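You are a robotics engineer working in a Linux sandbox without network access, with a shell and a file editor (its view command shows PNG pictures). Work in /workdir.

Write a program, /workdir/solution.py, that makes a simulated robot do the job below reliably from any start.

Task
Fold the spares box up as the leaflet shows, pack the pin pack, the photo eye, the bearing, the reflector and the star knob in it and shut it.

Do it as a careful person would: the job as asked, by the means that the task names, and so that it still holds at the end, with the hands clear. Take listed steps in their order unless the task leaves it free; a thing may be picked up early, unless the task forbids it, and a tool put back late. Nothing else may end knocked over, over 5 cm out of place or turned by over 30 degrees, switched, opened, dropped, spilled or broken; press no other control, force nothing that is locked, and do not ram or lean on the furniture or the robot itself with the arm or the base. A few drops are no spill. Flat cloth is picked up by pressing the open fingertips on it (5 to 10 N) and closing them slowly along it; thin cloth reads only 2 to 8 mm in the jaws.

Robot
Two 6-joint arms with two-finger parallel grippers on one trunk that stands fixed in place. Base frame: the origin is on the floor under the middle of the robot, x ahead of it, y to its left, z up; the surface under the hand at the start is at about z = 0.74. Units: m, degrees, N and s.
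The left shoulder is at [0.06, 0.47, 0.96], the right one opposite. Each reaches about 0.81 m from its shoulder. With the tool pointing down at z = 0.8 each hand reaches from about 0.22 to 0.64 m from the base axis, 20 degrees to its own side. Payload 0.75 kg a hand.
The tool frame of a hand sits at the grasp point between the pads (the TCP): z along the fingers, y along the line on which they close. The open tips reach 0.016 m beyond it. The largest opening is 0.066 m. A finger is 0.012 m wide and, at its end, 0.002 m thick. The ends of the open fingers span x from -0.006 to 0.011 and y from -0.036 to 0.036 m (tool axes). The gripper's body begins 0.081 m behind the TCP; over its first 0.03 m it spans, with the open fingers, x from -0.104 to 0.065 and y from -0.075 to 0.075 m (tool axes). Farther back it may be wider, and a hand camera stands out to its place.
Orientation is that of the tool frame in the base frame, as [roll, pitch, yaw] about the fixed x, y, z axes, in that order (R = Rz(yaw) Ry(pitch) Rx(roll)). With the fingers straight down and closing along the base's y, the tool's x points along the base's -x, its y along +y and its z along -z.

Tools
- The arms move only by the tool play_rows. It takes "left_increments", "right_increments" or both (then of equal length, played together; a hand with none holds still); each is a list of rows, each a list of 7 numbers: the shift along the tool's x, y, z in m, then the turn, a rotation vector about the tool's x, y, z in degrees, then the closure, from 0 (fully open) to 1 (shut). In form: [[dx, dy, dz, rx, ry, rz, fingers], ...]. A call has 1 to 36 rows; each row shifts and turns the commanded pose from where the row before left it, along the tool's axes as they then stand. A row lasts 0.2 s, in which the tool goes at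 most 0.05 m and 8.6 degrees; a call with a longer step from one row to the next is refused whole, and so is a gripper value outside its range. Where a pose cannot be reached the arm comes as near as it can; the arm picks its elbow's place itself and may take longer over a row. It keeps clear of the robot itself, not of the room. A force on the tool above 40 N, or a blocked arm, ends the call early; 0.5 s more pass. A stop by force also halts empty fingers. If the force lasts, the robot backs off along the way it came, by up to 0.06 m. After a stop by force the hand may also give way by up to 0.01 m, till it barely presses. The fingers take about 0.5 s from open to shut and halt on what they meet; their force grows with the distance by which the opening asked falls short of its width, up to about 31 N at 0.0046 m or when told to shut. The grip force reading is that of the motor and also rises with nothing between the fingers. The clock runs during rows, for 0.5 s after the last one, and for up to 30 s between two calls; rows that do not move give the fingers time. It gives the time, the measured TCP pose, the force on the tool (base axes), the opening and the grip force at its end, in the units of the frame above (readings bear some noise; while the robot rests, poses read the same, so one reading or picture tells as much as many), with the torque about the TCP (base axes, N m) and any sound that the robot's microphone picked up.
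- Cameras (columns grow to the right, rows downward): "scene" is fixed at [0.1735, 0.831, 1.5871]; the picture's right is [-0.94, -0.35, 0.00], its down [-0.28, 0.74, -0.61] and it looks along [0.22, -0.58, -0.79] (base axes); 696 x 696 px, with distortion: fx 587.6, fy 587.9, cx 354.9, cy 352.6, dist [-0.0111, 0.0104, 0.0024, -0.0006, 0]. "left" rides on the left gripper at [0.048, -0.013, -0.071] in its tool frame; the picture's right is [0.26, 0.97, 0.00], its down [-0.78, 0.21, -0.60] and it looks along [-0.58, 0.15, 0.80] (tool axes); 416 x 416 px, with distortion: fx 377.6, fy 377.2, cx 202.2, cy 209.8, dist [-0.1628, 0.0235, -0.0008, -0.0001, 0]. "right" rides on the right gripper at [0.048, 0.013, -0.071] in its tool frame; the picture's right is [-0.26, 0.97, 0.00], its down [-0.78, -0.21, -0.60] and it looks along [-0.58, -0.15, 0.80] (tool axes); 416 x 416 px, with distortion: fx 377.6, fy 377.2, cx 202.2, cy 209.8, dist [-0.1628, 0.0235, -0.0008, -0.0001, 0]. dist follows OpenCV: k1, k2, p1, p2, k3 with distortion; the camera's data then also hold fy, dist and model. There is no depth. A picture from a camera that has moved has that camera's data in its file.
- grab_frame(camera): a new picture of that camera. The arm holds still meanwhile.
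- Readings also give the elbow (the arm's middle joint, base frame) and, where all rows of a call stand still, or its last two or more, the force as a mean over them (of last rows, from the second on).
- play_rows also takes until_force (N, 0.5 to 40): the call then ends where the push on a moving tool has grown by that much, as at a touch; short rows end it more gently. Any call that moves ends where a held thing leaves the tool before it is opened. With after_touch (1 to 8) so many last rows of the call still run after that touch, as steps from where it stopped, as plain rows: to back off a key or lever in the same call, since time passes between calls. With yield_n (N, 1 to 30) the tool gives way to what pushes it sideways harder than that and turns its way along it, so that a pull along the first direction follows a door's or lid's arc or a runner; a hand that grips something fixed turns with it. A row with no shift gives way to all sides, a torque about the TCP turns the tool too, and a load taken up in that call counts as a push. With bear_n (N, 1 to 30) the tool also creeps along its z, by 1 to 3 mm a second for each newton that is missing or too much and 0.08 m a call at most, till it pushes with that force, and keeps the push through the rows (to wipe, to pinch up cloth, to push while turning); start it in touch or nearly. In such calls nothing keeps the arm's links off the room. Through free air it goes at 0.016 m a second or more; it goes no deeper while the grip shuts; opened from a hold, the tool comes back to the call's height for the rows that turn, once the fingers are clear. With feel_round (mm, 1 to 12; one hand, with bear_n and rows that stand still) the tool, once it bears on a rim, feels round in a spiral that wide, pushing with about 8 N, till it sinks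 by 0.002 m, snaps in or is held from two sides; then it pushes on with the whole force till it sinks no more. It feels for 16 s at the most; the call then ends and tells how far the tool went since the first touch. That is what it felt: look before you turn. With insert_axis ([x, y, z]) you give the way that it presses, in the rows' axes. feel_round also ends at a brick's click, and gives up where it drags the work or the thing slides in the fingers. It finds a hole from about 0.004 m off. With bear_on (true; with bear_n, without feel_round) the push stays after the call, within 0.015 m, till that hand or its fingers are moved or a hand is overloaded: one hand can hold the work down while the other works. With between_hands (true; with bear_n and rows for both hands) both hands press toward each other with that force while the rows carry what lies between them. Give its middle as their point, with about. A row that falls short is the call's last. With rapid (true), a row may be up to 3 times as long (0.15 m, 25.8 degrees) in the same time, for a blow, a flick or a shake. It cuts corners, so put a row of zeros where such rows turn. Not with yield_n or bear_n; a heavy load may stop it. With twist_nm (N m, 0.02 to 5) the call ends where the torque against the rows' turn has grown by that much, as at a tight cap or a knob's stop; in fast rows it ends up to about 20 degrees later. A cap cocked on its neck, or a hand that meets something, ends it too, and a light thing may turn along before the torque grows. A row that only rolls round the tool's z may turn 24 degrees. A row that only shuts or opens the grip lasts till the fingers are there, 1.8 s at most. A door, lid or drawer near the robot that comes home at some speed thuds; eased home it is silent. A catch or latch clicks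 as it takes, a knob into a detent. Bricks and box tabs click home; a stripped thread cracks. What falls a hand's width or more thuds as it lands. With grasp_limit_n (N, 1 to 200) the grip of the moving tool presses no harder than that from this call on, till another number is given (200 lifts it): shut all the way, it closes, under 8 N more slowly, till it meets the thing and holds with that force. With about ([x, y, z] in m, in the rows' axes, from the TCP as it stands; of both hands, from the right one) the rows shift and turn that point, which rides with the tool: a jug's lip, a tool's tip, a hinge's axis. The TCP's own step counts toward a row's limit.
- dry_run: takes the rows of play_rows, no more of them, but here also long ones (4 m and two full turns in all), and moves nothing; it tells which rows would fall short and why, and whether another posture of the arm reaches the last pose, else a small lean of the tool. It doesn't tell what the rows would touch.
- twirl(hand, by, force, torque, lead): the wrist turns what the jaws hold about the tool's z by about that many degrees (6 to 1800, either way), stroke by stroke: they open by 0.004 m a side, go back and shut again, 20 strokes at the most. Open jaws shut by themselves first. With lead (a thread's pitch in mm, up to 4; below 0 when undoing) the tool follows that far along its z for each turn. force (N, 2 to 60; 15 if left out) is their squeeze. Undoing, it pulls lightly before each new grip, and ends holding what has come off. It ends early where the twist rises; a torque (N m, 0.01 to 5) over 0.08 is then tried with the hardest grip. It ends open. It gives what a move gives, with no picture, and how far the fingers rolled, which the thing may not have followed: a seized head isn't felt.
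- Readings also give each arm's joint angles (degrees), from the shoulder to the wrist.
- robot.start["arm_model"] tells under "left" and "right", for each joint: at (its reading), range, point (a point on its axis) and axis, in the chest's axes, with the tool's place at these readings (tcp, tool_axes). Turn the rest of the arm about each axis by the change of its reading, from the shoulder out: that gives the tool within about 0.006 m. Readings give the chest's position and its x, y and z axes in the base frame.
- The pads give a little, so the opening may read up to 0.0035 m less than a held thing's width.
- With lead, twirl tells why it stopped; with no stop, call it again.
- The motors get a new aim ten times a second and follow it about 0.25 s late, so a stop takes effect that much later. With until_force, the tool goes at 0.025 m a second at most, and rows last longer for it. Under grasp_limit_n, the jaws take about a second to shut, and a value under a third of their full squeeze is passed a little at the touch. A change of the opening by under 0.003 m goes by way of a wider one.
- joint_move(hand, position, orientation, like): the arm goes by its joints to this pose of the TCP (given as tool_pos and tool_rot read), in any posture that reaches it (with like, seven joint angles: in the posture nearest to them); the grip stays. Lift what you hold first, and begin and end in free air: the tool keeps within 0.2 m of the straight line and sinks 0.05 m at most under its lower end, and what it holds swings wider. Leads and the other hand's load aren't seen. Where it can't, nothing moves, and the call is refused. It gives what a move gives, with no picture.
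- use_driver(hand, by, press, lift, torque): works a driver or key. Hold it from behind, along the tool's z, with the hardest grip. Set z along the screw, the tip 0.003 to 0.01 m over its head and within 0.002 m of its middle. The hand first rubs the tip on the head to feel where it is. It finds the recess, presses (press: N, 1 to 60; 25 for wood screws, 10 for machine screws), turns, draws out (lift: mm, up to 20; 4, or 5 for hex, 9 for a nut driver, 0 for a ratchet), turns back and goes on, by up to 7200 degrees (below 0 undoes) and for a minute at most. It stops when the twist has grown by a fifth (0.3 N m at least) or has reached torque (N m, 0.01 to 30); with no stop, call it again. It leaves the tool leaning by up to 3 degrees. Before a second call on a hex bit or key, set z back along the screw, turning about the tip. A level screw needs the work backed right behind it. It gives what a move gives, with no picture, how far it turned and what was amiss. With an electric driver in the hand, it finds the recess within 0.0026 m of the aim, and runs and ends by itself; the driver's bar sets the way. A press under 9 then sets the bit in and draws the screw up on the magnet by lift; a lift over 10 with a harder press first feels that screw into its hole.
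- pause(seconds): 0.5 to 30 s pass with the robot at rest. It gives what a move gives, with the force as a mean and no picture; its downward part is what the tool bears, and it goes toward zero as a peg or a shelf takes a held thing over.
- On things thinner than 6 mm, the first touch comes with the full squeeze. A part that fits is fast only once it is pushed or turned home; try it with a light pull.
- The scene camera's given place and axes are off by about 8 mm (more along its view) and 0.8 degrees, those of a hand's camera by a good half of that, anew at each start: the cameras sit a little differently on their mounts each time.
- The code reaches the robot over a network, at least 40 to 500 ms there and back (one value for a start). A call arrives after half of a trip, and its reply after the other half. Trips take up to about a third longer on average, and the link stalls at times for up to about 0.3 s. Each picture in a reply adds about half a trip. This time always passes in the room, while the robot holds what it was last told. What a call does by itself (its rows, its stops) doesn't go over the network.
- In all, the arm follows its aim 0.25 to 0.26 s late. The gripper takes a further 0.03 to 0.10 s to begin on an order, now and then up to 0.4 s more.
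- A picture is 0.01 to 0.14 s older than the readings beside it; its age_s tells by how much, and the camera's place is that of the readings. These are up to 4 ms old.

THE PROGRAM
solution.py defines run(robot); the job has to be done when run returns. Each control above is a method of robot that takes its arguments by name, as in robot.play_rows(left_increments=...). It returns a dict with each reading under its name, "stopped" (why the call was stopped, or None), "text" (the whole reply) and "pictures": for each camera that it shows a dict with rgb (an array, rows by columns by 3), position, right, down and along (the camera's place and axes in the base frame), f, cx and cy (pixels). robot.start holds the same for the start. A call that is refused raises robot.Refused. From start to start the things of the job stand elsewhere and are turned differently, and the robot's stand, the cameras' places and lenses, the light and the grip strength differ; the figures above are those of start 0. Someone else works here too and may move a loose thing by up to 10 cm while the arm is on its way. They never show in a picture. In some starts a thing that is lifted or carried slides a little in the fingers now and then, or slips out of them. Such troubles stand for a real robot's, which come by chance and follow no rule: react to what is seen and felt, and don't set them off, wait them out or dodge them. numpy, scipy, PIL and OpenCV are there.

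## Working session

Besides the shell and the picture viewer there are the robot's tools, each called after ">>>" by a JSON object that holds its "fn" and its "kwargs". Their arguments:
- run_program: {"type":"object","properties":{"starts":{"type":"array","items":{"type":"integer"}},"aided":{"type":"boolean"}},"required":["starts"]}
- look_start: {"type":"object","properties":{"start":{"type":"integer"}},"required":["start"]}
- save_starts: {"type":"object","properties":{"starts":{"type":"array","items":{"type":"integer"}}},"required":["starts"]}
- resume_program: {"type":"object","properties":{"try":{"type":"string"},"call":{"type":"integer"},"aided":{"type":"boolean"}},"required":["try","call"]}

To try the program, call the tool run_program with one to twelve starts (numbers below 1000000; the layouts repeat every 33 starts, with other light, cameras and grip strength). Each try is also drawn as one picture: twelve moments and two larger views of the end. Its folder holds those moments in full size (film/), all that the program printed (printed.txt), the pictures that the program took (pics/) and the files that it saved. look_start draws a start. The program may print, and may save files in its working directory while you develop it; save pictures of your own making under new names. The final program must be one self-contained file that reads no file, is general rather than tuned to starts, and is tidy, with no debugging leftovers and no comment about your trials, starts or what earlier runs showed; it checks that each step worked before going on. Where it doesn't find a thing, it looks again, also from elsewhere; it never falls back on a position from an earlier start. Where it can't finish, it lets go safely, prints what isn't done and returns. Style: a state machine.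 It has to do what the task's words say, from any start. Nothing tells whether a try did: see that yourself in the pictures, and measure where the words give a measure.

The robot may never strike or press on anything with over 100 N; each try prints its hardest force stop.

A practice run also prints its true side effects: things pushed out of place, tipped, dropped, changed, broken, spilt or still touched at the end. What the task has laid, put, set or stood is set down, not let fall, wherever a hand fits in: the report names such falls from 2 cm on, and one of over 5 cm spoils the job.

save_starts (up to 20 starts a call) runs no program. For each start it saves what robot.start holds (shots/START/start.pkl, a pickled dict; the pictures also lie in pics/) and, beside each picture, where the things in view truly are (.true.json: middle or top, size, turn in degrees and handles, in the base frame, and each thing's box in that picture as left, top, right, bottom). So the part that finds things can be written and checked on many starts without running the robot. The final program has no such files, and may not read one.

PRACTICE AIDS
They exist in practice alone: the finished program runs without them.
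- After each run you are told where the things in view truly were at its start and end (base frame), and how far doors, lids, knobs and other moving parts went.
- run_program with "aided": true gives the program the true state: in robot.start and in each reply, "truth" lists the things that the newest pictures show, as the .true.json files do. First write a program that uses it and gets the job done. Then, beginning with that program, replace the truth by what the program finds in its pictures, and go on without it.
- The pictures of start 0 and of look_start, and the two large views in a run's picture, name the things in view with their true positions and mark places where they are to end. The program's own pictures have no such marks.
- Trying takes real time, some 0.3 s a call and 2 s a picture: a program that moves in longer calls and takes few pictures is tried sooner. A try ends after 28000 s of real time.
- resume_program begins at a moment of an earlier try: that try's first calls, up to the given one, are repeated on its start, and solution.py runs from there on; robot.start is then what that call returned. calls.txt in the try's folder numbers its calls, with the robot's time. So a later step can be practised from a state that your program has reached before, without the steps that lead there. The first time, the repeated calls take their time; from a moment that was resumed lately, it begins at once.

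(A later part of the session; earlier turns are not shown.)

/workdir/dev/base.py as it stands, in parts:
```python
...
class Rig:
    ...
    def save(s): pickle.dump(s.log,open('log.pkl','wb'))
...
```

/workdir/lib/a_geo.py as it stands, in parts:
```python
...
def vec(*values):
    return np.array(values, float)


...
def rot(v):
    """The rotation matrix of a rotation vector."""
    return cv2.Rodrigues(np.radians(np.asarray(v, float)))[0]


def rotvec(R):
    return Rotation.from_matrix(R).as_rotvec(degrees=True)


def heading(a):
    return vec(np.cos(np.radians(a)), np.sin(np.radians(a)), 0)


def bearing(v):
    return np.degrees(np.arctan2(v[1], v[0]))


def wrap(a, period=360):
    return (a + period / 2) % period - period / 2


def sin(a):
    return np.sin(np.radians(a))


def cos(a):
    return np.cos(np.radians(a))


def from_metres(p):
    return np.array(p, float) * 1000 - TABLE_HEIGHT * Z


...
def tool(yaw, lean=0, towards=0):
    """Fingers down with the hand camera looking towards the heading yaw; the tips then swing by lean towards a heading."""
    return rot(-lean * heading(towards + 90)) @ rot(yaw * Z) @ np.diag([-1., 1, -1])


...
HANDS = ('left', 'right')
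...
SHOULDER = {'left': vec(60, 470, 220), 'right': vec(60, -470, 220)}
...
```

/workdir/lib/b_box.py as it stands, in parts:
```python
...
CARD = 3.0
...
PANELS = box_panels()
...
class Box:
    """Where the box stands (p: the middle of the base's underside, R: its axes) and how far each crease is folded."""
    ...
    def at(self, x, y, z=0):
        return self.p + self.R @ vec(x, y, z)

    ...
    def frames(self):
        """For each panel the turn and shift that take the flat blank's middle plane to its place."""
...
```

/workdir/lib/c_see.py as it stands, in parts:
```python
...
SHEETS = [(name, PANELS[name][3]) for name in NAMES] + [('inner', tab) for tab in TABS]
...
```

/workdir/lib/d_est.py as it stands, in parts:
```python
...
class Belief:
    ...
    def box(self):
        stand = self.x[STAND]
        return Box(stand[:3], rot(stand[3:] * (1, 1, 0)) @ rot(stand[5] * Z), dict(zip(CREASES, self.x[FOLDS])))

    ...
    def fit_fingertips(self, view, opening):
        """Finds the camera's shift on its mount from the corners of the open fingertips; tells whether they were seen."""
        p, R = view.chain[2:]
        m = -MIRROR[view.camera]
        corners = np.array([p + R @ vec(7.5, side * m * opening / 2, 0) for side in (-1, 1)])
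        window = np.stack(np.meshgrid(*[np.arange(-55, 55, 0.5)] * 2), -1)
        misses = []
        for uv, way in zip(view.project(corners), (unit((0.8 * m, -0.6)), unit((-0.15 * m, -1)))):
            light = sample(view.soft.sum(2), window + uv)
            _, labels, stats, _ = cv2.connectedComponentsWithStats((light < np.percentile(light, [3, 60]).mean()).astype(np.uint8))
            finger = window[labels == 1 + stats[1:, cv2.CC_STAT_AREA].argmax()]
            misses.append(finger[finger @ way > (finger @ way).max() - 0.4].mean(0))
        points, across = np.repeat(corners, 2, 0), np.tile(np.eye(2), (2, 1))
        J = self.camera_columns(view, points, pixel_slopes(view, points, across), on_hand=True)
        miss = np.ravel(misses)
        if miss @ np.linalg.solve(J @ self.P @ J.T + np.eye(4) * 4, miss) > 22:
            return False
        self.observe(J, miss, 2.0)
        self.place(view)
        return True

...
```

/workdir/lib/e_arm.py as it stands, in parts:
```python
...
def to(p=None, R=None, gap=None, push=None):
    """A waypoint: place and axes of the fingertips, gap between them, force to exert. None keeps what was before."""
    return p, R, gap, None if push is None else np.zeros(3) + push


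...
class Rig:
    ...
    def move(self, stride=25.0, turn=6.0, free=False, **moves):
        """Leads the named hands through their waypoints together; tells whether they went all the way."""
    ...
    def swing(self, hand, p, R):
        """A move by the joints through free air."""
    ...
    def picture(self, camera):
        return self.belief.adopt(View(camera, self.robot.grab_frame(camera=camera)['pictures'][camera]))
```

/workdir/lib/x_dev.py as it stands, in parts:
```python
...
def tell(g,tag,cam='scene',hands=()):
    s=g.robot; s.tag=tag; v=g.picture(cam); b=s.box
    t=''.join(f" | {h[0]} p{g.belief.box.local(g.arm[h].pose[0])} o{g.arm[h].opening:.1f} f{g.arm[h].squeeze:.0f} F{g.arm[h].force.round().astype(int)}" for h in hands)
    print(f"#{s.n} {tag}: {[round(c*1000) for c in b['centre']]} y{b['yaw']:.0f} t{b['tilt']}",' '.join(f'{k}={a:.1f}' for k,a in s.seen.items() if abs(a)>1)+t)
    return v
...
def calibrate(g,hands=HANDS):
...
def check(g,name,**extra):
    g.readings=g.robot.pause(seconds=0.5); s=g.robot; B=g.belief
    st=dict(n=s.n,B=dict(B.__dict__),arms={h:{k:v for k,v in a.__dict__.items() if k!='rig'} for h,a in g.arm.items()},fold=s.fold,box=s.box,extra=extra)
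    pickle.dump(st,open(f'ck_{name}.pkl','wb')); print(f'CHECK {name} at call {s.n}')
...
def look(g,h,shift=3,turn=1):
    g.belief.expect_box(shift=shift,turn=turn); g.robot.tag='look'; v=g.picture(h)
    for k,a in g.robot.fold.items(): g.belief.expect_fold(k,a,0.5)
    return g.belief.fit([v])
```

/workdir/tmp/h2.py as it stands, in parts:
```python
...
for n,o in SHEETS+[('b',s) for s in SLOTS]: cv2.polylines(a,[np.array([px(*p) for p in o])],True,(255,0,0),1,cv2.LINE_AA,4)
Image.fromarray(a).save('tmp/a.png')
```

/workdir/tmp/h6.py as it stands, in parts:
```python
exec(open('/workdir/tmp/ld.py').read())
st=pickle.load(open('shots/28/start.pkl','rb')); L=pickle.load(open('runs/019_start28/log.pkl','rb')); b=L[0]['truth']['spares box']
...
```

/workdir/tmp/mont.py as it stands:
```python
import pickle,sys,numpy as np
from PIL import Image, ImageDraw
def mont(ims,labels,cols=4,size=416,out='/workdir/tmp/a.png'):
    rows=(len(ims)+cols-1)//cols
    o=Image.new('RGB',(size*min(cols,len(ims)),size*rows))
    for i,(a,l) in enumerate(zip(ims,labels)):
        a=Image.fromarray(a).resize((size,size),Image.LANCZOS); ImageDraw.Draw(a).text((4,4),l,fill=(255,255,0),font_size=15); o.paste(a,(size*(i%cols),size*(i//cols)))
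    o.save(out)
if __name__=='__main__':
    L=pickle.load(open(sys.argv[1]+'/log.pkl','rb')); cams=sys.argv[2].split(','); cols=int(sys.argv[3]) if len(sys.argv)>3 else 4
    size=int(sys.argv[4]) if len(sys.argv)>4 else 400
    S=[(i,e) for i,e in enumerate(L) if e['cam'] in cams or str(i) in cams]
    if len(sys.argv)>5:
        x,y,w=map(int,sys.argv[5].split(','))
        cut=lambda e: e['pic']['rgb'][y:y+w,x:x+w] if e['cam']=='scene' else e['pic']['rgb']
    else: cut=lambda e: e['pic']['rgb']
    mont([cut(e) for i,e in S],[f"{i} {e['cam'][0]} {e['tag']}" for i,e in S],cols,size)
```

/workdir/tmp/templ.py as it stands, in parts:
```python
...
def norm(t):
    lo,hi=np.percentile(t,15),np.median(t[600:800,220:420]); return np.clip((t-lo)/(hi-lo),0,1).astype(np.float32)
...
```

>>> {"fn": "resume_program", "kwargs": {"try": "023_start24", "call": 97, "aided": true}}

```text
start 24: the program ran to its end; ended at 214 s after 28 calls; force stops 0; side effects: none; picture: runs/025_start24/film.png
truly, at the start (base frame, m): spares box middle [0.425, 0.226, 0.741], turned 3.0 degrees; pin pack middle [0.324, -0.062, 0.751], turned 164.0 degrees; spares box inside top [0.425, 0.228, 0.743], turned 3.0 degrees; photo eye middle [0.321, -0.162, 0.75], turned -130.0 degrees; bearing middle [0.546, -0.243, 0.748], turned 52.0 degrees; reflector middle [0.521, 0.012, 0.748], turned 169.0 degrees; star knob middle [0.459, -0.023, 0.752], turned 1.0 degrees; spares box left side middle [0.316, 0.221, 0.741], turned to 0.0 degrees (shut 90.0, open 0.0); spares box left front ear middle [0.32, 0.117, 0.741], turned to -0.0 degrees (shut 90.0, open 0.0); spares box front wall middle [0.429, 0.124, 0.741], turned to -0.0 degrees (shut 90.0, open 0.0); spares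 box wall top middle [0.43, 0.099, 0.741], turned to -0.0 degrees (shut 90.0, open 0.0); spares box left back ear middle [0.311, 0.322, 0.741], turned to 0.0 degrees (shut 90.0, open 0.0); spares box back wall middle [0.42, 0.328, 0.741], turned to -0.0 degrees (shut 90.0, open 0.0); spares box inner wall middle [0.432, 0.073, 0.741], turned to 0.0 degrees (shut 90.0, open 0.0); spares box right side middle [0.534, 0.231, 0.741], turned to 0.0 degrees (shut 90.0, open 0.0); spares box right front ear middle [0.538, 0.127, 0.741], turned to -0.0 degrees (shut 90.0, open 0.0)
truly, at the end (base frame, m): spares box middle [0.43, 0.184, 0.741], turned -6.0 degrees; pin pack middle [0.324, -0.062, 0.751], turned 164.0 degrees; spares box inside top [0.43, 0.185, 0.743], turned -6.0 degrees; photo eye middle [0.321, -0.162, 0.75], turned -130.0 degrees; bearing middle [0.546, -0.243, 0.748], turned 52.0 degrees; reflector middle [0.522, 0.004, 0.748], turned -178.0 degrees; star knob middle [0.459, -0.023, 0.752], turned 1.0 degrees; spares box right back ear middle [0.546, 0.241, 0.766], turned to 103.9 degrees (shut 90.0, open 0.0); spares box right lid wing middle [0.55, 0.373, 0.742], turned to 0.0 degrees (shut 90.0, open 0.0); spares box back wall middle [0.441, 0.285, 0.741], turned to 0.0 degrees (shut 90.0, open 0.0); spares box right side middle [0.539, 0.172, 0.741], turned to -0.0 degrees (shut 90.0, open 0.0); spares box lid middle [0.451, 0.381, 0.741], turned to -0.0 degrees (shut 90.0, open 0.0); leaflet middle [0.748, 0.3, 0.873], turned -97.0 degrees; spares box lid flap middle [0.461, 0.472, 0.741], turned to -0.0 degrees (shut 90.0, open 0.0); spares box left back ear middle [0.333, 0.296, 0.742], turned to 0.1 degrees (shut 90.0, open 0.0); spares box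 left lid wing middle [0.353, 0.394, 0.742], turned to 0.0 degrees (shut 90.0, open 0.0)
truly, parts that move: spares box left side turns from 90 (shut) to 0 (open) degrees: 0 at the start, 0 to 0 on the way, -0 at the end; spares box left front ear turns from 90 (shut) to 0 (open) degrees: -0 at the start, -0 to -0 on the way, -0 at the end; spares box front wall turns from 90 (shut) to 0 (open) degrees: -0 at the start, -0 to 0.2 on the way, 0.2 at the end; spares box wall top turns from 90 (shut) to 0 (open) degrees: -0 at the start, -0 to -0 on the way, 0 at the end; spares box left back ear turns from 90 (shut) to 0 (open) degrees: 0 at the start, 0 to 0.1 on the way, 0.1 at the end; spares box back wall turns from 90 (shut) to 0 (open) degrees: -0 at the start, -0 to 0.2 on the way, 0 at the end; spares box inner wall turns from 90 (shut) to 0 (open) degrees: 0 at the start, 0 to 0 on the way, 0 at the end; spares box right side turns from 90 (shut) to 0 (open) degrees: 0 at the start, -0.1 to 0 on the way, -0 at the end
(116, 3)
#101 to150: [424, 203, 741] y-2 t0 back ear+=143.0 | l p[108.5  43.3  26.1] o0.0 f24 F[-6  5  0]
#103 released: [424, 202, 742] y-2 t0 back ear+=75.6
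(80, 27)
#107 to165: [424, 197, 741] y-3 t0 back ear+=167.2 | l p[108.1  38.3  13.8] o0.0 f26 F[-7  5  0]
#109 released: [425, 196, 741] y-4 t0 back ear+=87.9
(87, 40)
#113 to180: [426, 192, 741] y-5 t0 back ear+=172.0 | l p[111.   37.9  10.7] o0.0 f25 F[-8  8 23]
#115 released: [427, 190, 741] y-5 t0 back ear+=97.0
(91, 40)
#119 to180: [430, 185, 741] y-6 t0 back ear+=172.0 | l p[110.2  38.2  10.3] o0.0 f26 F[ 6 -3 25]
#122 released: [430, 184, 741] y-6 t0 back ear+=103.9
#124 later: [430, 184, 741] y-6 t0 back ear+=103.9
CHECK end at call 125
```

```bash
cd /workdir; sed -i 's/vec(7.5, side \* m \* opening \/ 2, 0)/vec(7.5, side * m * (opening \/ 2 + 1), 0)/' lib/d_est.py; cat > dev/e11.py <<'E'
def couple(g,h,name,x,y,d,N,down,phis,hold=0,p0=-2.8):
    a=g.arm[h]
    for z in (60,14):
        b=g.belief.box; hd=b.yaw+d; az=bearing(b.p-SHOULDER[h])
        s=1 if abs(wrap(hd-90-az))<abs(wrap(hd+90-az)) else -1
        R=lambda phi: tool(hd-90*s,phi,hd)
        if z>50:
            if np.linalg.norm(a.p-b.at(x,y,z))>60: g.swing(h,b.at(x,y,z),R(p0))
            else: g.move(**{h:[to(b.at(x,y,z),R(p0),66)]},free=True)
            m=look(g,h,10,3)
        else: g.move(**{h:[to(b.at(x,y,z+g.robot.fold.get(name,0)),R(p0),66)]},free=True); m=look(g,h)
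    b=g.belief.box; p=b.at(x,y,1.5)
    g.move(**{h:[to(p+3*Z,R(p0)),to(p),to(push=-down*Z)]},stride=4); T=g.readings[h+'_wrist_torque']
    g.move(**{h:[to(gap=0),to(),to(),to()]},grasp_limit_n=N); tell(g,f'{name} N{N} {T} shut',h,[h])
    pA=p-s*R(p0)[:,1]*a.opening/2; out=''
    for phi in phis:
        if a.squeeze<2: break
        g.move(**{h:[to(pA+s*R(phi)[:,1]*a.opening/2,R(phi))]},turn=1); g.picture(h); out+=f' {phi}:{g.robot.fold[name]}/o{a.opening:.1f}/f{a.squeeze:.0f}'
    if hold: g.readings=g.robot.pause(seconds=hold); g.picture(h); out+=f' held {g.robot.fold[name]}'
    print(out)
    g.move(**{h:[to(gap=66,push=0),to(),to(a.p+3*Z),to(a.p+50*Z)]},free=True); tell(g,'released',h)
def main(g):
    calibrate(g,['left']); check(g,'cal')
    couple(g,'left','side+',101,-20,0,11,20,(2,5,8),15)
    couple(g,'left','side+',101,-20,0,13,20,(2,6,10,12),15)
    couple(g,'left','side+',101,-20,0,15,20,(2,6,10,14,18,22,26),0)
    couple(g,'left','side-',-101,-20,180,11,20,(2,5,8,10,12,14,16,18,20,22))
    couple(g,'left','inner',0,-145,-90,11,20,(2,5,8,10,12,14,16,18,20,24,28,32))
    check(g,'end')
E
./mk e11.py
```

```text
(no output)
```

>>> {"fn": "run_program", "kwargs": {"starts": [24], "aided": true}}

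```text
start 24: the program ran to its end; ended at 168 s after 130 calls; force stops 0; side effects: none; picture: runs/026_start24/film.png
truly, at the start (base frame, m): spares box middle [0.425, 0.226, 0.741], turned 3.0 degrees; pin pack middle [0.324, -0.062, 0.751], turned 164.0 degrees; spares box inside top [0.425, 0.228, 0.743], turned 3.0 degrees; photo eye middle [0.321, -0.162, 0.75], turned -130.0 degrees; bearing middle [0.546, -0.243, 0.748], turned 52.0 degrees; reflector middle [0.521, 0.012, 0.748], turned 169.0 degrees; star knob middle [0.459, -0.023, 0.752], turned 1.0 degrees; spares box left side middle [0.316, 0.221, 0.741], turned to 0.0 degrees (shut 90.0, open 0.0); spares box left front ear middle [0.32, 0.117, 0.741], turned to -0.0 degrees (shut 90.0, open 0.0); spares box front wall middle [0.429, 0.124, 0.741], turned to -0.0 degrees (shut 90.0, open 0.0); spares box wall top middle [0.43, 0.099, 0.741], turned to -0.0 degrees (shut 90.0, open 0.0); spares box left back ear middle [0.311, 0.322, 0.741], turned to 0.0 degrees (shut 90.0, open 0.0); spares box back wall middle [0.42, 0.328, 0.741], turned to -0.0 degrees (shut 90.0, open 0.0); spares box inner wall middle [0.432, 0.073, 0.741], turned to 0.0 degrees (shut 90.0, open 0.0); spares box right side middle [0.534, 0.231, 0.741], turned to 0.0 degrees (shut 90.0, open 0.0); spares box right front ear middle [0.538, 0.127, 0.741], turned to -0.0 degrees (shut 90.0, open 0.0)
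truly, at the end (base frame, m): spares box middle [0.408, 0.241, 0.742], turned 2.0 degrees; pin pack middle [0.324, -0.062, 0.751], turned 164.0 degrees; spares box inside top [0.408, 0.243, 0.743], turned 2.0 degrees; photo eye middle [0.321, -0.162, 0.75], turned -130.0 degrees; bearing middle [0.546, -0.243, 0.748], turned 52.0 degrees; reflector middle [0.521, 0.012, 0.748], turned 169.0 degrees; star knob middle [0.459, -0.023, 0.752], turned 1.0 degrees; spares box inner wall middle [0.412, 0.088, 0.744], turned to 6.7 degrees (shut 90.0, open 0.0); spares box wall top middle [0.412, 0.113, 0.742], turned to 0.8 degrees (shut 90.0, open 0.0); spares box front wall middle [0.411, 0.139, 0.742], turned to -0.2 degrees (shut 90.0, open 0.0); spares box right front ear middle [0.519, 0.14, 0.746], turned to -0.0 degrees (shut 90.0, open 0.0); spares box left front ear middle [0.303, 0.134, 0.747], turned to 0.2 degrees (shut 90.0, open 0.0); spares box right side middle [0.516, 0.244, 0.746], turned to 11.5 degrees (shut 90.0, open 0.0); spares box left side middle [0.299, 0.238, 0.747], turned to 13.8 degrees (shut 90.0, open 0.0); spares box back wall middle [0.405, 0.343, 0.741], turned to 0.0 degrees (shut 90.0, open 0.0); spares box right back ear middle [0.513, 0.345, 0.746], turned to 0.0 degrees (shut 90.0, open 0.0)
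truly, parts that move: spares box left side turns from 90 (shut) to 0 (open) degrees: 0 at the start, 0 to 34.8 on the way, 13.8 at the end; spares box left front ear turns from 90 (shut) to 0 (open) degrees: -0 at the start, -0 to 0.2 on the way, 0.2 at the end; spares box front wall turns from 90 (shut) to 0 (open) degrees: -0 at the start, -0.2 to 0.5 on the way, -0.2 at the end; spares box wall top turns from 90 (shut) to 0 (open) degrees: -0 at the start, -0 to 13.3 on the way, 0.8 at the end; spares box left back ear turns from 90 (shut) to 0 (open) degrees: 0 at the start, 0 to 0.3 on the way, 0.3 at the end; spares box back wall turns from 90 (shut) to 0 (open) degrees: -0 at the start, -0 to 0.1 on the way, 0 at the end; spares box inner wall turns from 90 (shut) to 0 (open) degrees: 0 at the start, 0 to 24.8 on the way, 6.7 at the end; spares box right side turns from 90 (shut) to 0 (open) degrees: 0 at the start, 0 to 33.1 on the way, 11.5 at the end
cal left True (156, 4) [-0.7 -0.1  0.   2.2  1.   1. ] [ 3.8 -6.3 -4.4]
cal left True (231, 34) [-1.1 -0.1 -0.1  2.8  1.2  0. ] [ 3.7 -6.5 -4.3]
cal left True (140, 37) [-1.2  0.  -0.2  2.9  1.4 -0.1] [ 3.8 -6.4 -4.4]
CHECK cal at call 8
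#15 side+ N11 [-0.07, -0.75, 0.27] shut: [427, 226, 741] y3 t0  | l p[103.8 -21.7   2.2] o57.1 f9 F[ 6 -2 23]
 2:5.7/o56.8/f10 5:9.6/o56.8/f10 8:13.3/o56.4/f10 held 13.0
#25 released: [422, 227, 741] y3 t0 
#32 side+ N13 [0.06, -0.7, 0.01] shut: [425, 227, 741] y3 t0  | l p[103.2 -21.    2.6] o58.8 f11 F[-4  1 24]
 2:6.4/o58.7/f13 6:11.4/o58.1/f12 10:16.6/o58.0/f11 12:3.2/o48.5/f0 held 3.2
#44 released: [421, 226, 741] y2 t0 side+=3.2
#51 side+ N15 [0.12, -0.78, 0.17] shut: [424, 226, 741] y2 t0 side+=3.2 | l p[104.6 -19.7   2.7] o56.3 f12 F[ 6 -4 24]
 2:9.4/o42.8/f16 6:13.5/o42.2/f14 10:17.5/o42.2/f13 14:21.2/o42.2/f13 18:25.4/o42.2/f13 22:29.0/o42.2/f13 26:33.1/o42.0/f13
#67 released: [405, 227, 741] y2 t0 side+=11.5
#74 side- N11 [0.25, -0.61, 0.16] shut: [404, 227, 741] y2 t0 side+=11.5 | l p[-99.7 -20.4   2.1] o63.1 f9 F[ 2  0 24]
 2:7.3/o62.7/f9 5:11.6/o62.6/f10 8:15.4/o62.2/f10 10:18.0/o62.1/f9 12:20.8/o61.7/f9 14:23.9/o61.4/f9 16:26.8/o60.9/f10 18:29.3/o60.5/f10 20:32.2/o60.2/f9 22:34.8/o59.7/f9
#96 released: [408, 226, 741] y3 t0 side-=13.8 side+=11.5
#103 inner N11 [-0.5, 0.03, -0.08] shut: [408, 224, 742] y3 t0 side+=11.5 side-=13.8 | l p[   0.8 -146.     1.1] o60.7 f10 F[-1  2 23]
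 2:3.2/o60.4/f9 5:4.9/o60.2/f10 8:7.0/o59.8/f9 10:8.1/o59.8/f9 12:9.4/o59.5/f10 14:10.8/o59.3/f9 16:12.1/o59.0/f9 18:12.8/o55.1/f6 20:12.9/o49.5/f7 24:16.3/o46.4/f9 28:20.9/o46.1/f9 32:24.8/o45.7/f10
#129 released: [408, 241, 742] y2 t0 inner=6.7 side+=11.5 side-=13.8
CHECK end at call 130
```

```bash
cd /workdir; cat > tmp/lay.py <<'E'
exec(open('/workdir/tmp/ld.py').read())
import json
W=260; out=np.full((W*4+0,W*9*3//4+10,3),255,np.uint8); S=0.25
LS=[]
for s in range(33):
    T={}
    for f in glob.glob(f'shots/{s}/pics/*.true.json'):
        for t in json.load(open(f))['things']: T[t['name']]=t
    ox,oy=(s%9)*195,(s//9)*W
    px=lambda p:(int(ox+(p[0]-150)*S),int(oy+(680-p[1])*S))
    cv2.rectangle(out,px((220,680)),px((900,-350)),(200,200,200),1); cv2.putText(out,str(s),(ox+20,oy+14),0,.45,(0,0,0))
    for h in HANDS: 
        for a in np.arange(-90,90,3):
            p=SHOULDER[h]+590*heading(a)
            if p[0]>150 and -350<p[1]<680: cv2.circle(out,px(p),0,(0,150,0),-1)
    b=T['spares box']; box=Box(from_metres(b['centre']),rot(b['yaw']*Z))
    for n,o in SHEETS: cv2.polylines(out,[np.array([px(box.at(*p)) for p in o])],True,(190,120,40),1)
    for n,t in T.items():
        if n.startswith('spares'): continue
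        c=from_metres(t.get('centre') or t.get('top')); sz=np.array(t['size'])*500; R=rot(t['yaw']*Z)
        cv2.polylines(out,[np.array([px(c+R@vec(a*sz[0],d*sz[1],0)) for a,d in((1,1),(1,-1),(-1,-1),(-1,1))])],True,(0,0,255) if n=='leaflet' else (255,0,0),1)
        if n=='leaflet': LS.append((s,*c[:2].round(),t['yaw']))
print([tuple(map(int,l)) for l in LS])
Image.fromarray(out).save('tmp/a.png')
E
python tmp/lay.py
```

```text
[(12, 706, 372, -98)]
```

View /workdir/tmp/a.png

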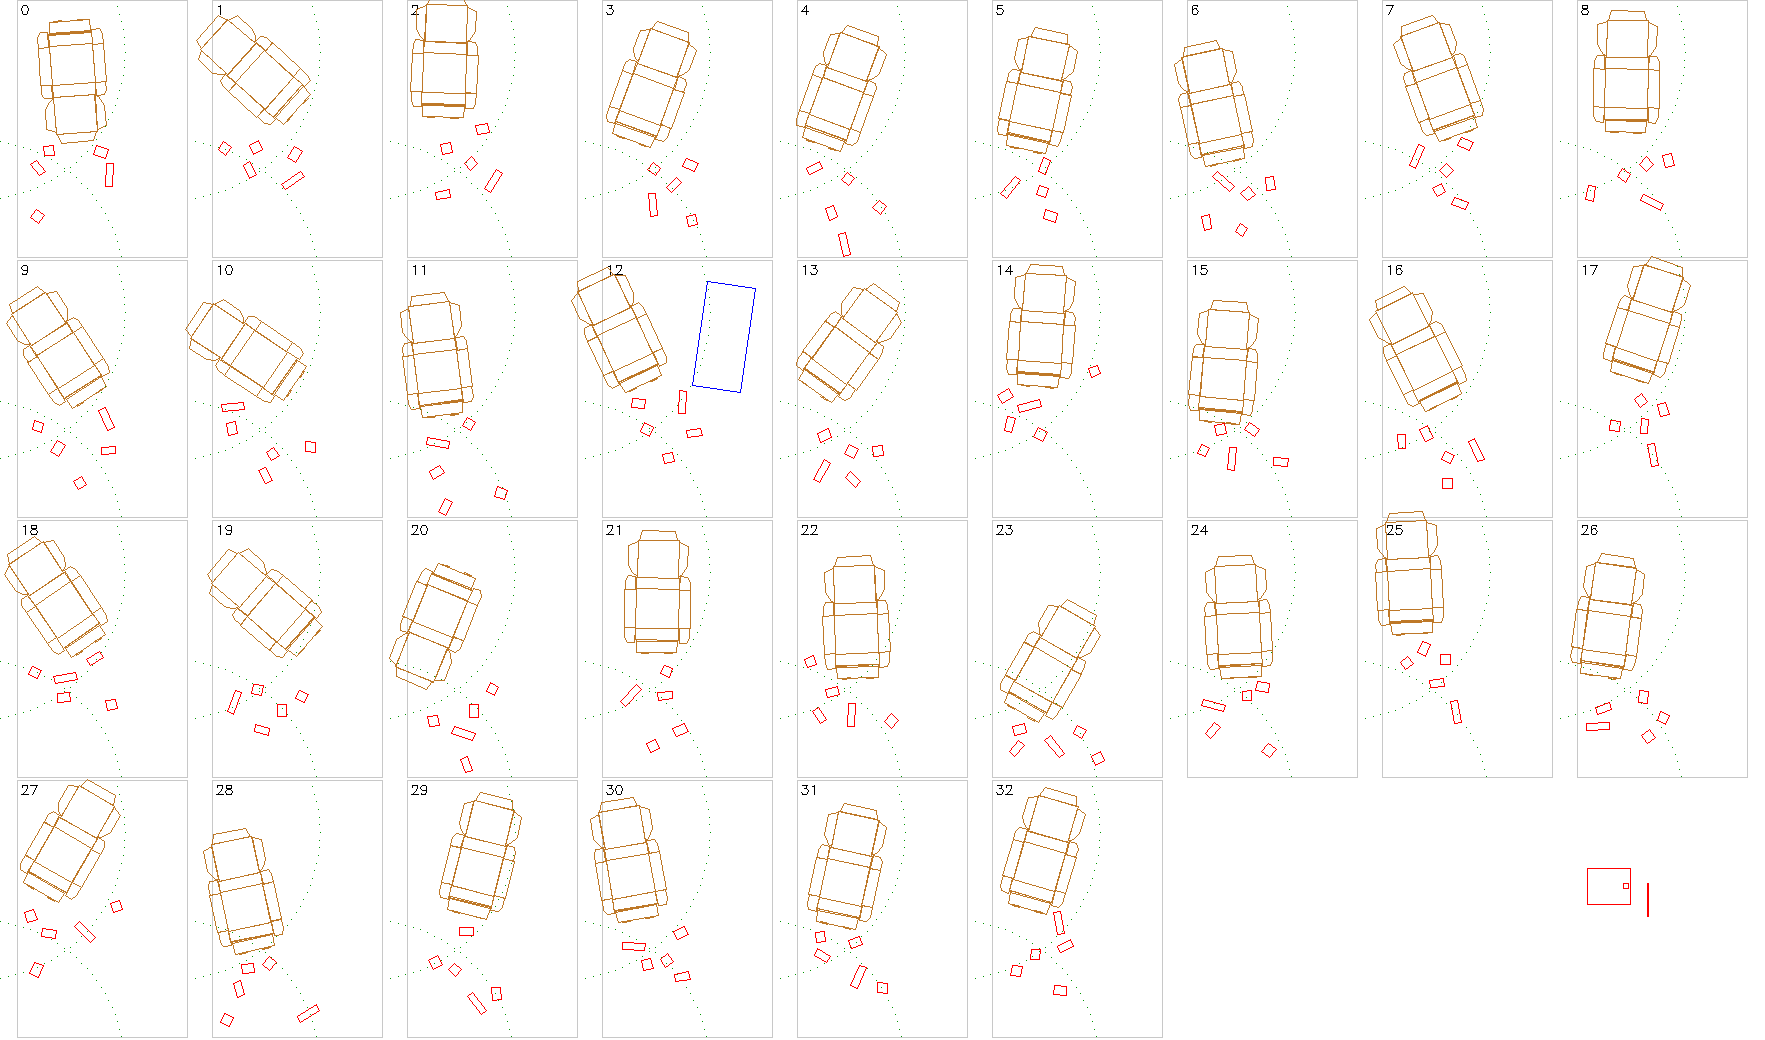

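```bash
cd /workdir; cat > lib/f_fold.py <<'E'


# ---------------------------------------------------------------- folding a flap that lies on the table, with one hand

class Crease:
    """The upright plane across a crease whose parent panel lies on the table: u points outwards, z up.

    The inner finger stands on the parent and the outer finger works the flap. Roll swings the tips outwards.
    """

    def __init__(self, box, hand, name, along):
        parent, at, out, outline = PANELS[name]
        self.length = (np.subtract(outline, at) @ out).max()
        R, t = box.frames()[parent]
        self.origin = (t + R @ (vec(*at, 0) + along * vec(-out[1], out[0], 0))) * (1, 1, 0)
        self.heading = bearing(R @ vec(*out, 0))
        facing = bearing(self.origin - SHOULDER[hand])
        self.side = 1 if abs(wrap(self.heading - 90 - facing)) < 90 else -1

    def point(self, u, z):
        return self.origin + u * heading(self.heading) + z * Z

    def axes(self, roll):
        return tool(self.heading - 90 * self.side, roll, self.heading)

    def inner(self, u, z, roll, width, gap=None, push=None):
        """The waypoint that puts the inner finger's tip at (u, z)."""
        tip = self.point(u + width / 2 * cos(roll), z + width / 2 * sin(roll))
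        return to(tip, self.axes(roll), width if gap is None else gap, push)

    def outer(self, u, z, roll, width, push=None):
        return self.inner(u - width * cos(roll), z - width * sin(roll), roll, width, None, push)

    def width_for(self, inside, fold, roll):
        """The gap at which the outer finger's face meets the flap's edge."""
        return (inside + self.length * cos(fold)) * cos(roll) + (self.length * sin(fold) - CARD / 2) * sin(roll) + CARD / 2
E
cat > dev/e12.py <<'E'
LEVEL=-2.8
def approach(g,h,name,along,inside):
    a=g.arm[h]; fold=g.robot.fold[name]; c=Crease(g.belief.box,h,name,along); top=c.length*sin(min(fold,90))
    w=c.inner(-inside,top+50,LEVEL,66)
    if np.linalg.norm(a.p-w[0])>60 or np.linalg.norm(rotvec(a.R.T@w[1]))>50: g.swing(h,*w[:2])
    g.move(**{h:[w]},free=True); look(g,h,10,3); c=Crease(g.belief.box,h,name,along)
    g.move(**{h:[c.inner(-inside,top+14,LEVEL,66)]},free=True); m=look(g,h)
    return Crease(g.belief.box,h,name,along)
def lift(g,h,name,along,N=10.5):
    a=g.arm[h]; L=Crease(g.belief.box,h,name,along).length; inside=62.5-L
    c=approach(g,h,name,along,inside); press=-22*Z
    g.move(**{h:[c.inner(-inside,6,LEVEL,66)]}); g.move(**{h:[c.inner(-inside,3,LEVEL,66),to(push=press)]},stride=4)
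    g.move(**{h:[to(gap=0),to(),to(),to()]},grasp_limit_n=N); w=a.opening; tell(g,f'{name} shut',h,[h])
    g.move(**{h:[c.inner(-inside+(66-w)/2,3,r,w-r/6,0) for r in (4,12,24,36)]},turn=2); tell(g,f'{name} rolled',h,[h])
    g.move(**{h:[c.inner(-inside,3,24,64,66),c.inner(-inside,3,10,66,66,0),c.inner(-inside,50,0,66)]},free=True); tell(g,'released',h)
def bend(g,h,name,along,flat=False,hold=0):
    a=g.arm[h]; fold=g.robot.fold[name]; L=Crease(g.belief.box,h,name,along).length
    inside=min(59-L*cos(fold),40); c=approach(g,h,name,along,inside); press=-15*Z
    g.move(**{h:[c.inner(-inside,6,0,66)]}); g.move(**{h:[c.inner(-inside,3,0,66),to(push=press)]},stride=4)
    fs=np.linspace(fold,130,14); rs=np.interp(fs,[fold,130],[0,44]) if fold>50 else np.interp(fs,[fold,60,90,130],[0,17,33,44])
    path=[c.inner(-inside,3,r,min(66,c.width_for(inside,f,r))) for f,r in zip(fs,rs)]
    for k in (0,5,10):
        g.move(**{h:path[k:k+5]},turn=3,grasp_limit_n=200); tell(g,f'{name} to {fs[min(k+4,13)]:.0f}',h,[h])
    if flat:
        w=a.gap; u,z=-inside+w*cos(44),3+w*sin(44); r=np.hypot(u,z-1.5); print('r',r,'w',w)
        arc=lambda f,push: c.outer(r*cos(f)+1.5*sin(f),1.5+r*sin(f)-1.5*cos(f),np.interp(f,[132,172],[44,0]),w,push)
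        g.move(**{h:[arc(f,press) for f in (140,148,156,164,172)]+[to(push=-24*Z)]},turn=4); tell(g,'flat',h,[h])
        if hold: g.readings=g.robot.pause(seconds=hold)
        g.move(**{h:[c.outer(r*cos(f)+1.5,3+r*sin(f),0,w,0) for f in (160,140,120,100,85)]+[c.outer(12,70,0,w+20)]},stride=8,free=True)
    else:
        g.move(**{h:[c.inner(-inside,3,30,c.width_for(inside,100,30)),c.inner(-inside,3,10,60,None,0),c.inner(-inside,70,0,66)]},free=True)
    tell(g,'released',h)
def main(g):
    for name in ('side+','side-'):
        lift(g,'left',name,0); bend(g,'left',name,0); bend(g,'left',name,0,True); check(g,name)
E
./mk e12.py 026_start24/ck_end
```

```text
(no output)
```

>>> {"fn": "resume_program", "kwargs": {"try": "026_start24", "call": 130, "aided": true}}

```text
start 24: the program ran to its end; ended at 278 s after 88 calls; force stops 1, the hardest at 41 N; side effects: none; picture: runs/027_start24/film.png
truly, at the start (base frame, m): spares box middle [0.425, 0.226, 0.741], turned 3.0 degrees; pin pack middle [0.324, -0.062, 0.751], turned 164.0 degrees; spares box inside top [0.425, 0.228, 0.743], turned 3.0 degrees; photo eye middle [0.321, -0.162, 0.75], turned -130.0 degrees; bearing middle [0.546, -0.243, 0.748], turned 52.0 degrees; reflector middle [0.521, 0.012, 0.748], turned 169.0 degrees; star knob middle [0.459, -0.023, 0.752], turned 1.0 degrees; spares box left side middle [0.316, 0.221, 0.741], turned to 0.0 degrees (shut 90.0, open 0.0); spares box left front ear middle [0.32, 0.117, 0.741], turned to -0.0 degrees (shut 90.0, open 0.0); spares box front wall middle [0.429, 0.124, 0.741], turned to -0.0 degrees (shut 90.0, open 0.0); spares box wall top middle [0.43, 0.099, 0.741], turned to -0.0 degrees (shut 90.0, open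 0.0); spares box left back ear middle [0.311, 0.322, 0.741], turned to 0.0 degrees (shut 90.0, open 0.0); spares box back wall middle [0.42, 0.328, 0.741], turned to -0.0 degrees (shut 90.0, open 0.0); spares box inner wall middle [0.432, 0.073, 0.741], turned to 0.0 degrees (shut 90.0, open 0.0); spares box right side middle [0.534, 0.231, 0.741], turned to 0.0 degrees (shut 90.0, open 0.0); spares box right front ear middle [0.538, 0.127, 0.741], turned to -0.0 degrees (shut 90.0, open 0.0)
truly, at the end (base frame, m): spares box middle [0.388, 0.249, 0.741], turned -3.0 degrees; pin pack middle [0.324, -0.062, 0.751], turned 164.0 degrees; spares box inside top [0.388, 0.251, 0.743], turned -3.0 degrees; photo eye middle [0.321, -0.162, 0.75], turned -130.0 degrees; bearing middle [0.546, -0.243, 0.748], turned 52.0 degrees; reflector middle [0.521, 0.012, 0.748], turned 169.0 degrees; star knob middle [0.459, -0.023, 0.752], turned 1.0 degrees; spares box left side middle [0.279, 0.254, 0.745], turned to 8.7 degrees (shut 90.0, open 0.0); spares box back wall middle [0.393, 0.351, 0.741], turned to 0.0 degrees (shut 90.0, open 0.0); spares box front wall middle [0.384, 0.148, 0.742], turned to 0.2 degrees (shut 90.0, open 0.0); spares box left back ear middle [0.284, 0.355, 0.745], turned to 0.5 degrees (shut 90.0, open 0.0); spares box left front ear middle [0.275, 0.15, 0.745], turned to 0.2 degrees (shut 90.0, open 0.0); spares box wall top middle [0.382, 0.122, 0.742], turned to 0.4 degrees (shut 90.0, open 0.0); spares box right side middle [0.496, 0.245, 0.748], turned to 17.9 degrees (shut 90.0, open 0.0); spares box inner wall middle [0.381, 0.097, 0.745], turned to 6.7 degrees (shut 90.0, open 0.0); spares box right back ear middle [0.5, 0.346, 0.748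], turned to 0.2 degrees (shut 90.0, open 0.0)
truly, parts that move: spares box left side turns from 90 (shut) to 0 (open) degrees: 0 at the start, 0 to 34.8 on the way, 8.7 at the end; spares box left front ear turns from 90 (shut) to 0 (open) degrees: -0 at the start, -0 to 0.2 on the way, 0.2 at the end; spares box front wall turns from 90 (shut) to 0 (open) degrees: -0 at the start, -0.2 to 1.3 on the way, 0.2 at the end; spares box wall top turns from 90 (shut) to 0 (open) degrees: -0 at the start, -0 to 13.3 on the way, 0.4 at the end; spares box left back ear turns from 90 (shut) to 0 (open) degrees: 0 at the start, 0 to 0.5 on the way, 0.5 at the end; spares box back wall turns from 90 (shut) to 0 (open) degrees: -0 at the start, -0 to 2.8 on the way, 0 at the end; spares box inner wall turns from 90 (shut) to 0 (open) degrees: 0 at the start, 0 to 24.8 on the way, 6.7 at the end; spares box right side turns from 90 (shut) to 0 (open) degrees: 0 at the start, 0 to 51.1 on the way, 17.9 at the end
 o53.0 f3 F[ 9 -4  9]
#153 side+ to 97: [379, 248, 741] y0 t0 side+=40.1 front=1.1 inner=6.7 side-=13.7 | l p[89.7  3.3 18.1] o38.8 f9 F[ 6  0 13]
#155 side+ to 130: [379, 248, 741] y0 t0 side+=51.1 inner=6.7 side-=13.7 | l p[87.4  3.5 22.7] o33.5 f33 F[-1  6 32]
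#157 released: [370, 250, 742] y-2 t0 side+=17.7 inner=6.7 side-=13.7
#165 side+ to 52: [370, 251, 756] y-3 t10 side+=9.6 back=2.6 front=1.2 inner=6.7 | l p[97.7  0.7 11. ] o50.8 f0 F[ 9 -4  9]
#167 side+ to 95: [371, 251, 755] y-2 t9 side+=9.3 back=2.5 front=1.3 inner=6.7 side-=13.7 | l p[87.3  1.1 14.9] o34.3 f0 F[2 1 9]
#169 side+ to 130: [373, 250, 755] y-1 t9 side+=9.0 back=2.4 front=1.3 inner=6.7 side-=13.7 | l p[80.   1.9  9.4] o13.8 f0 F[ 2  0 20]
r 13.130789702870205 w 15.200172595590024
#171 flat: [364, 256, 755] y-4 t9 side+=8.9 back=2.3 front=1.3 inner=6.7 side-=13.7 | l p[74.   2.5  4.1] o14.5 f0 F[10 -4 22]
#173 released: [371, 253, 742] y-4 t0 side+=17.5 inner=6.7 side-=13.7
CHECK side+ at call 174
  MSG#182 stopped in row 1 (left hand): the force on the tool passed its limit at 41 N (the readings are from after the stop); the commanded pose is now the measured one
#183 side- shut: [373, 253, 745] y-3 t2 side-=2.4 inner=6.7 side+=17.6 | l p[-105.6   -0.4    4.4] o58.0 f0 F[0 0 4]
#185 side- rolled: [376, 253, 741] y-3 t0 side-=10.0 inner=6.7 side+=17.6 | l p[-89.3  -3.4  23.8] o0.0 f20 F[-7  3  2]
#187 released: [378, 253, 741] y-3 t0 side-=10.0 inner=6.7 side+=17.7
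#195 side- to 47: [378, 252, 741] y-3 t0 side-=8.8 inner=6.7 side+=17.7 | l p[-97.8   0.2   9.3] o51.2 f0 F[-9  4 22]
#197 side- to 93: [377, 252, 741] y-3 t0 side-=8.8 side+=17.7 inner=6.7 | l p[-88.1  -0.1  14.3] o36.6 f0 F[-11   4  25]
#199 side- to 130: [375, 252, 741] y-3 t0 side-=8.8 side+=17.7 inner=6.7 | l p[-79.3  -0.3   8.4] o11.4 f0 F[-11   5  24]
#201 released: [383, 251, 741] y-3 t0 side-=8.9 inner=6.7 side+=17.8
#209 side- to 46: [382, 251, 741] y-3 t0 side-=8.6 side+=17.8 inner=6.7 | l p[-98.3  -0.6   9.5] o51.3 f0 F[-8  4 21]
#211 side- to 93: [382, 251, 741] y-3 t0 side-=8.7 side+=17.8 inner=6.7 | l p[-89.4  -1.1  14.7] o38.6 f0 F[-11   6  25]
#213 side- to 130: [380, 251, 741] y-3 t0 side-=8.7 side+=17.8 inner=6.7 | l p[-79.3  -1.1   7.9] o11.1 f0 F[-11   6  24]
r 12.104811165968332 w 14.05755361644567
#215 flat: [386, 250, 741] y-3 t0 side-=8.7 side+=17.9 inner=6.7 | l p[-75.2  -1.2   3.6] o12.8 f0 F[-2 -1 35]
#217 released: [388, 249, 741] y-3 t0 side-=8.7 side+=17.9 inner=6.7
CHECK side- at call 218
```

```bash
cd /workdir; ls; ls lib dev tmp runs; wc -l lib/*.py; cat mk
```

```text
__pycache__
dev
lib
mk
pics
runs
shots
solution.py
start0
tmp
dev:
base.py
e1.py
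e10.py
e11.py
e12.py
e2.py
e3.py
e4.py
e5.py
e6.py
e7.py
e8.py
e9.py
kin.py

lib:
a_geo.py
b_box.py
c_see.py
d_est.py
e_arm.py
f_fold.py
x_dev.py

runs:
002_start1
004_start12
005_start12
006_start23
007_start19
007_start23
007_start24
008_start23
009_start23
010_start23
011_start23
012_start23
013_start23
014_start23
015_start23
016_start24
017_start24
018_start24
019_start23
019_start28
020_start24
021_start24
022_start24
023_start24
024_start24
025_start24
026_start24
027_start24

tmp:
a.png
geo.py
h1.pkl
h1.py
h2.py
h3.py
h4.py
h5.py
h6.py
id.py
id2.py
id3.py
id4.py
lay.py
ld.py
mont.py
rect.py
sheet0.png
sheet18.png
sheet27.png
sheet9.png
survey.py
t2.py
templ.npy
templ.py
  117 lib/a_geo.py
   84 lib/b_box.py
  157 lib/c_see.py
  163 lib/d_est.py
  142 lib/e_arm.py
   36 lib/f_fold.py
   67 lib/x_dev.py
  766 total
#!/bin/bash
cd /workdir; cat lib/[a-w]_*.py lib/x_dev.py dev/$1 > solution.py
if [ -n "$2" ]; then echo "RESUME='$(base64 -w0 runs/$2.pkl)'" >> solution.py; else echo "RESUME=None" >> solution.py; fi
python -c "import ast;ast.parse(open('solution.py').read())"
```

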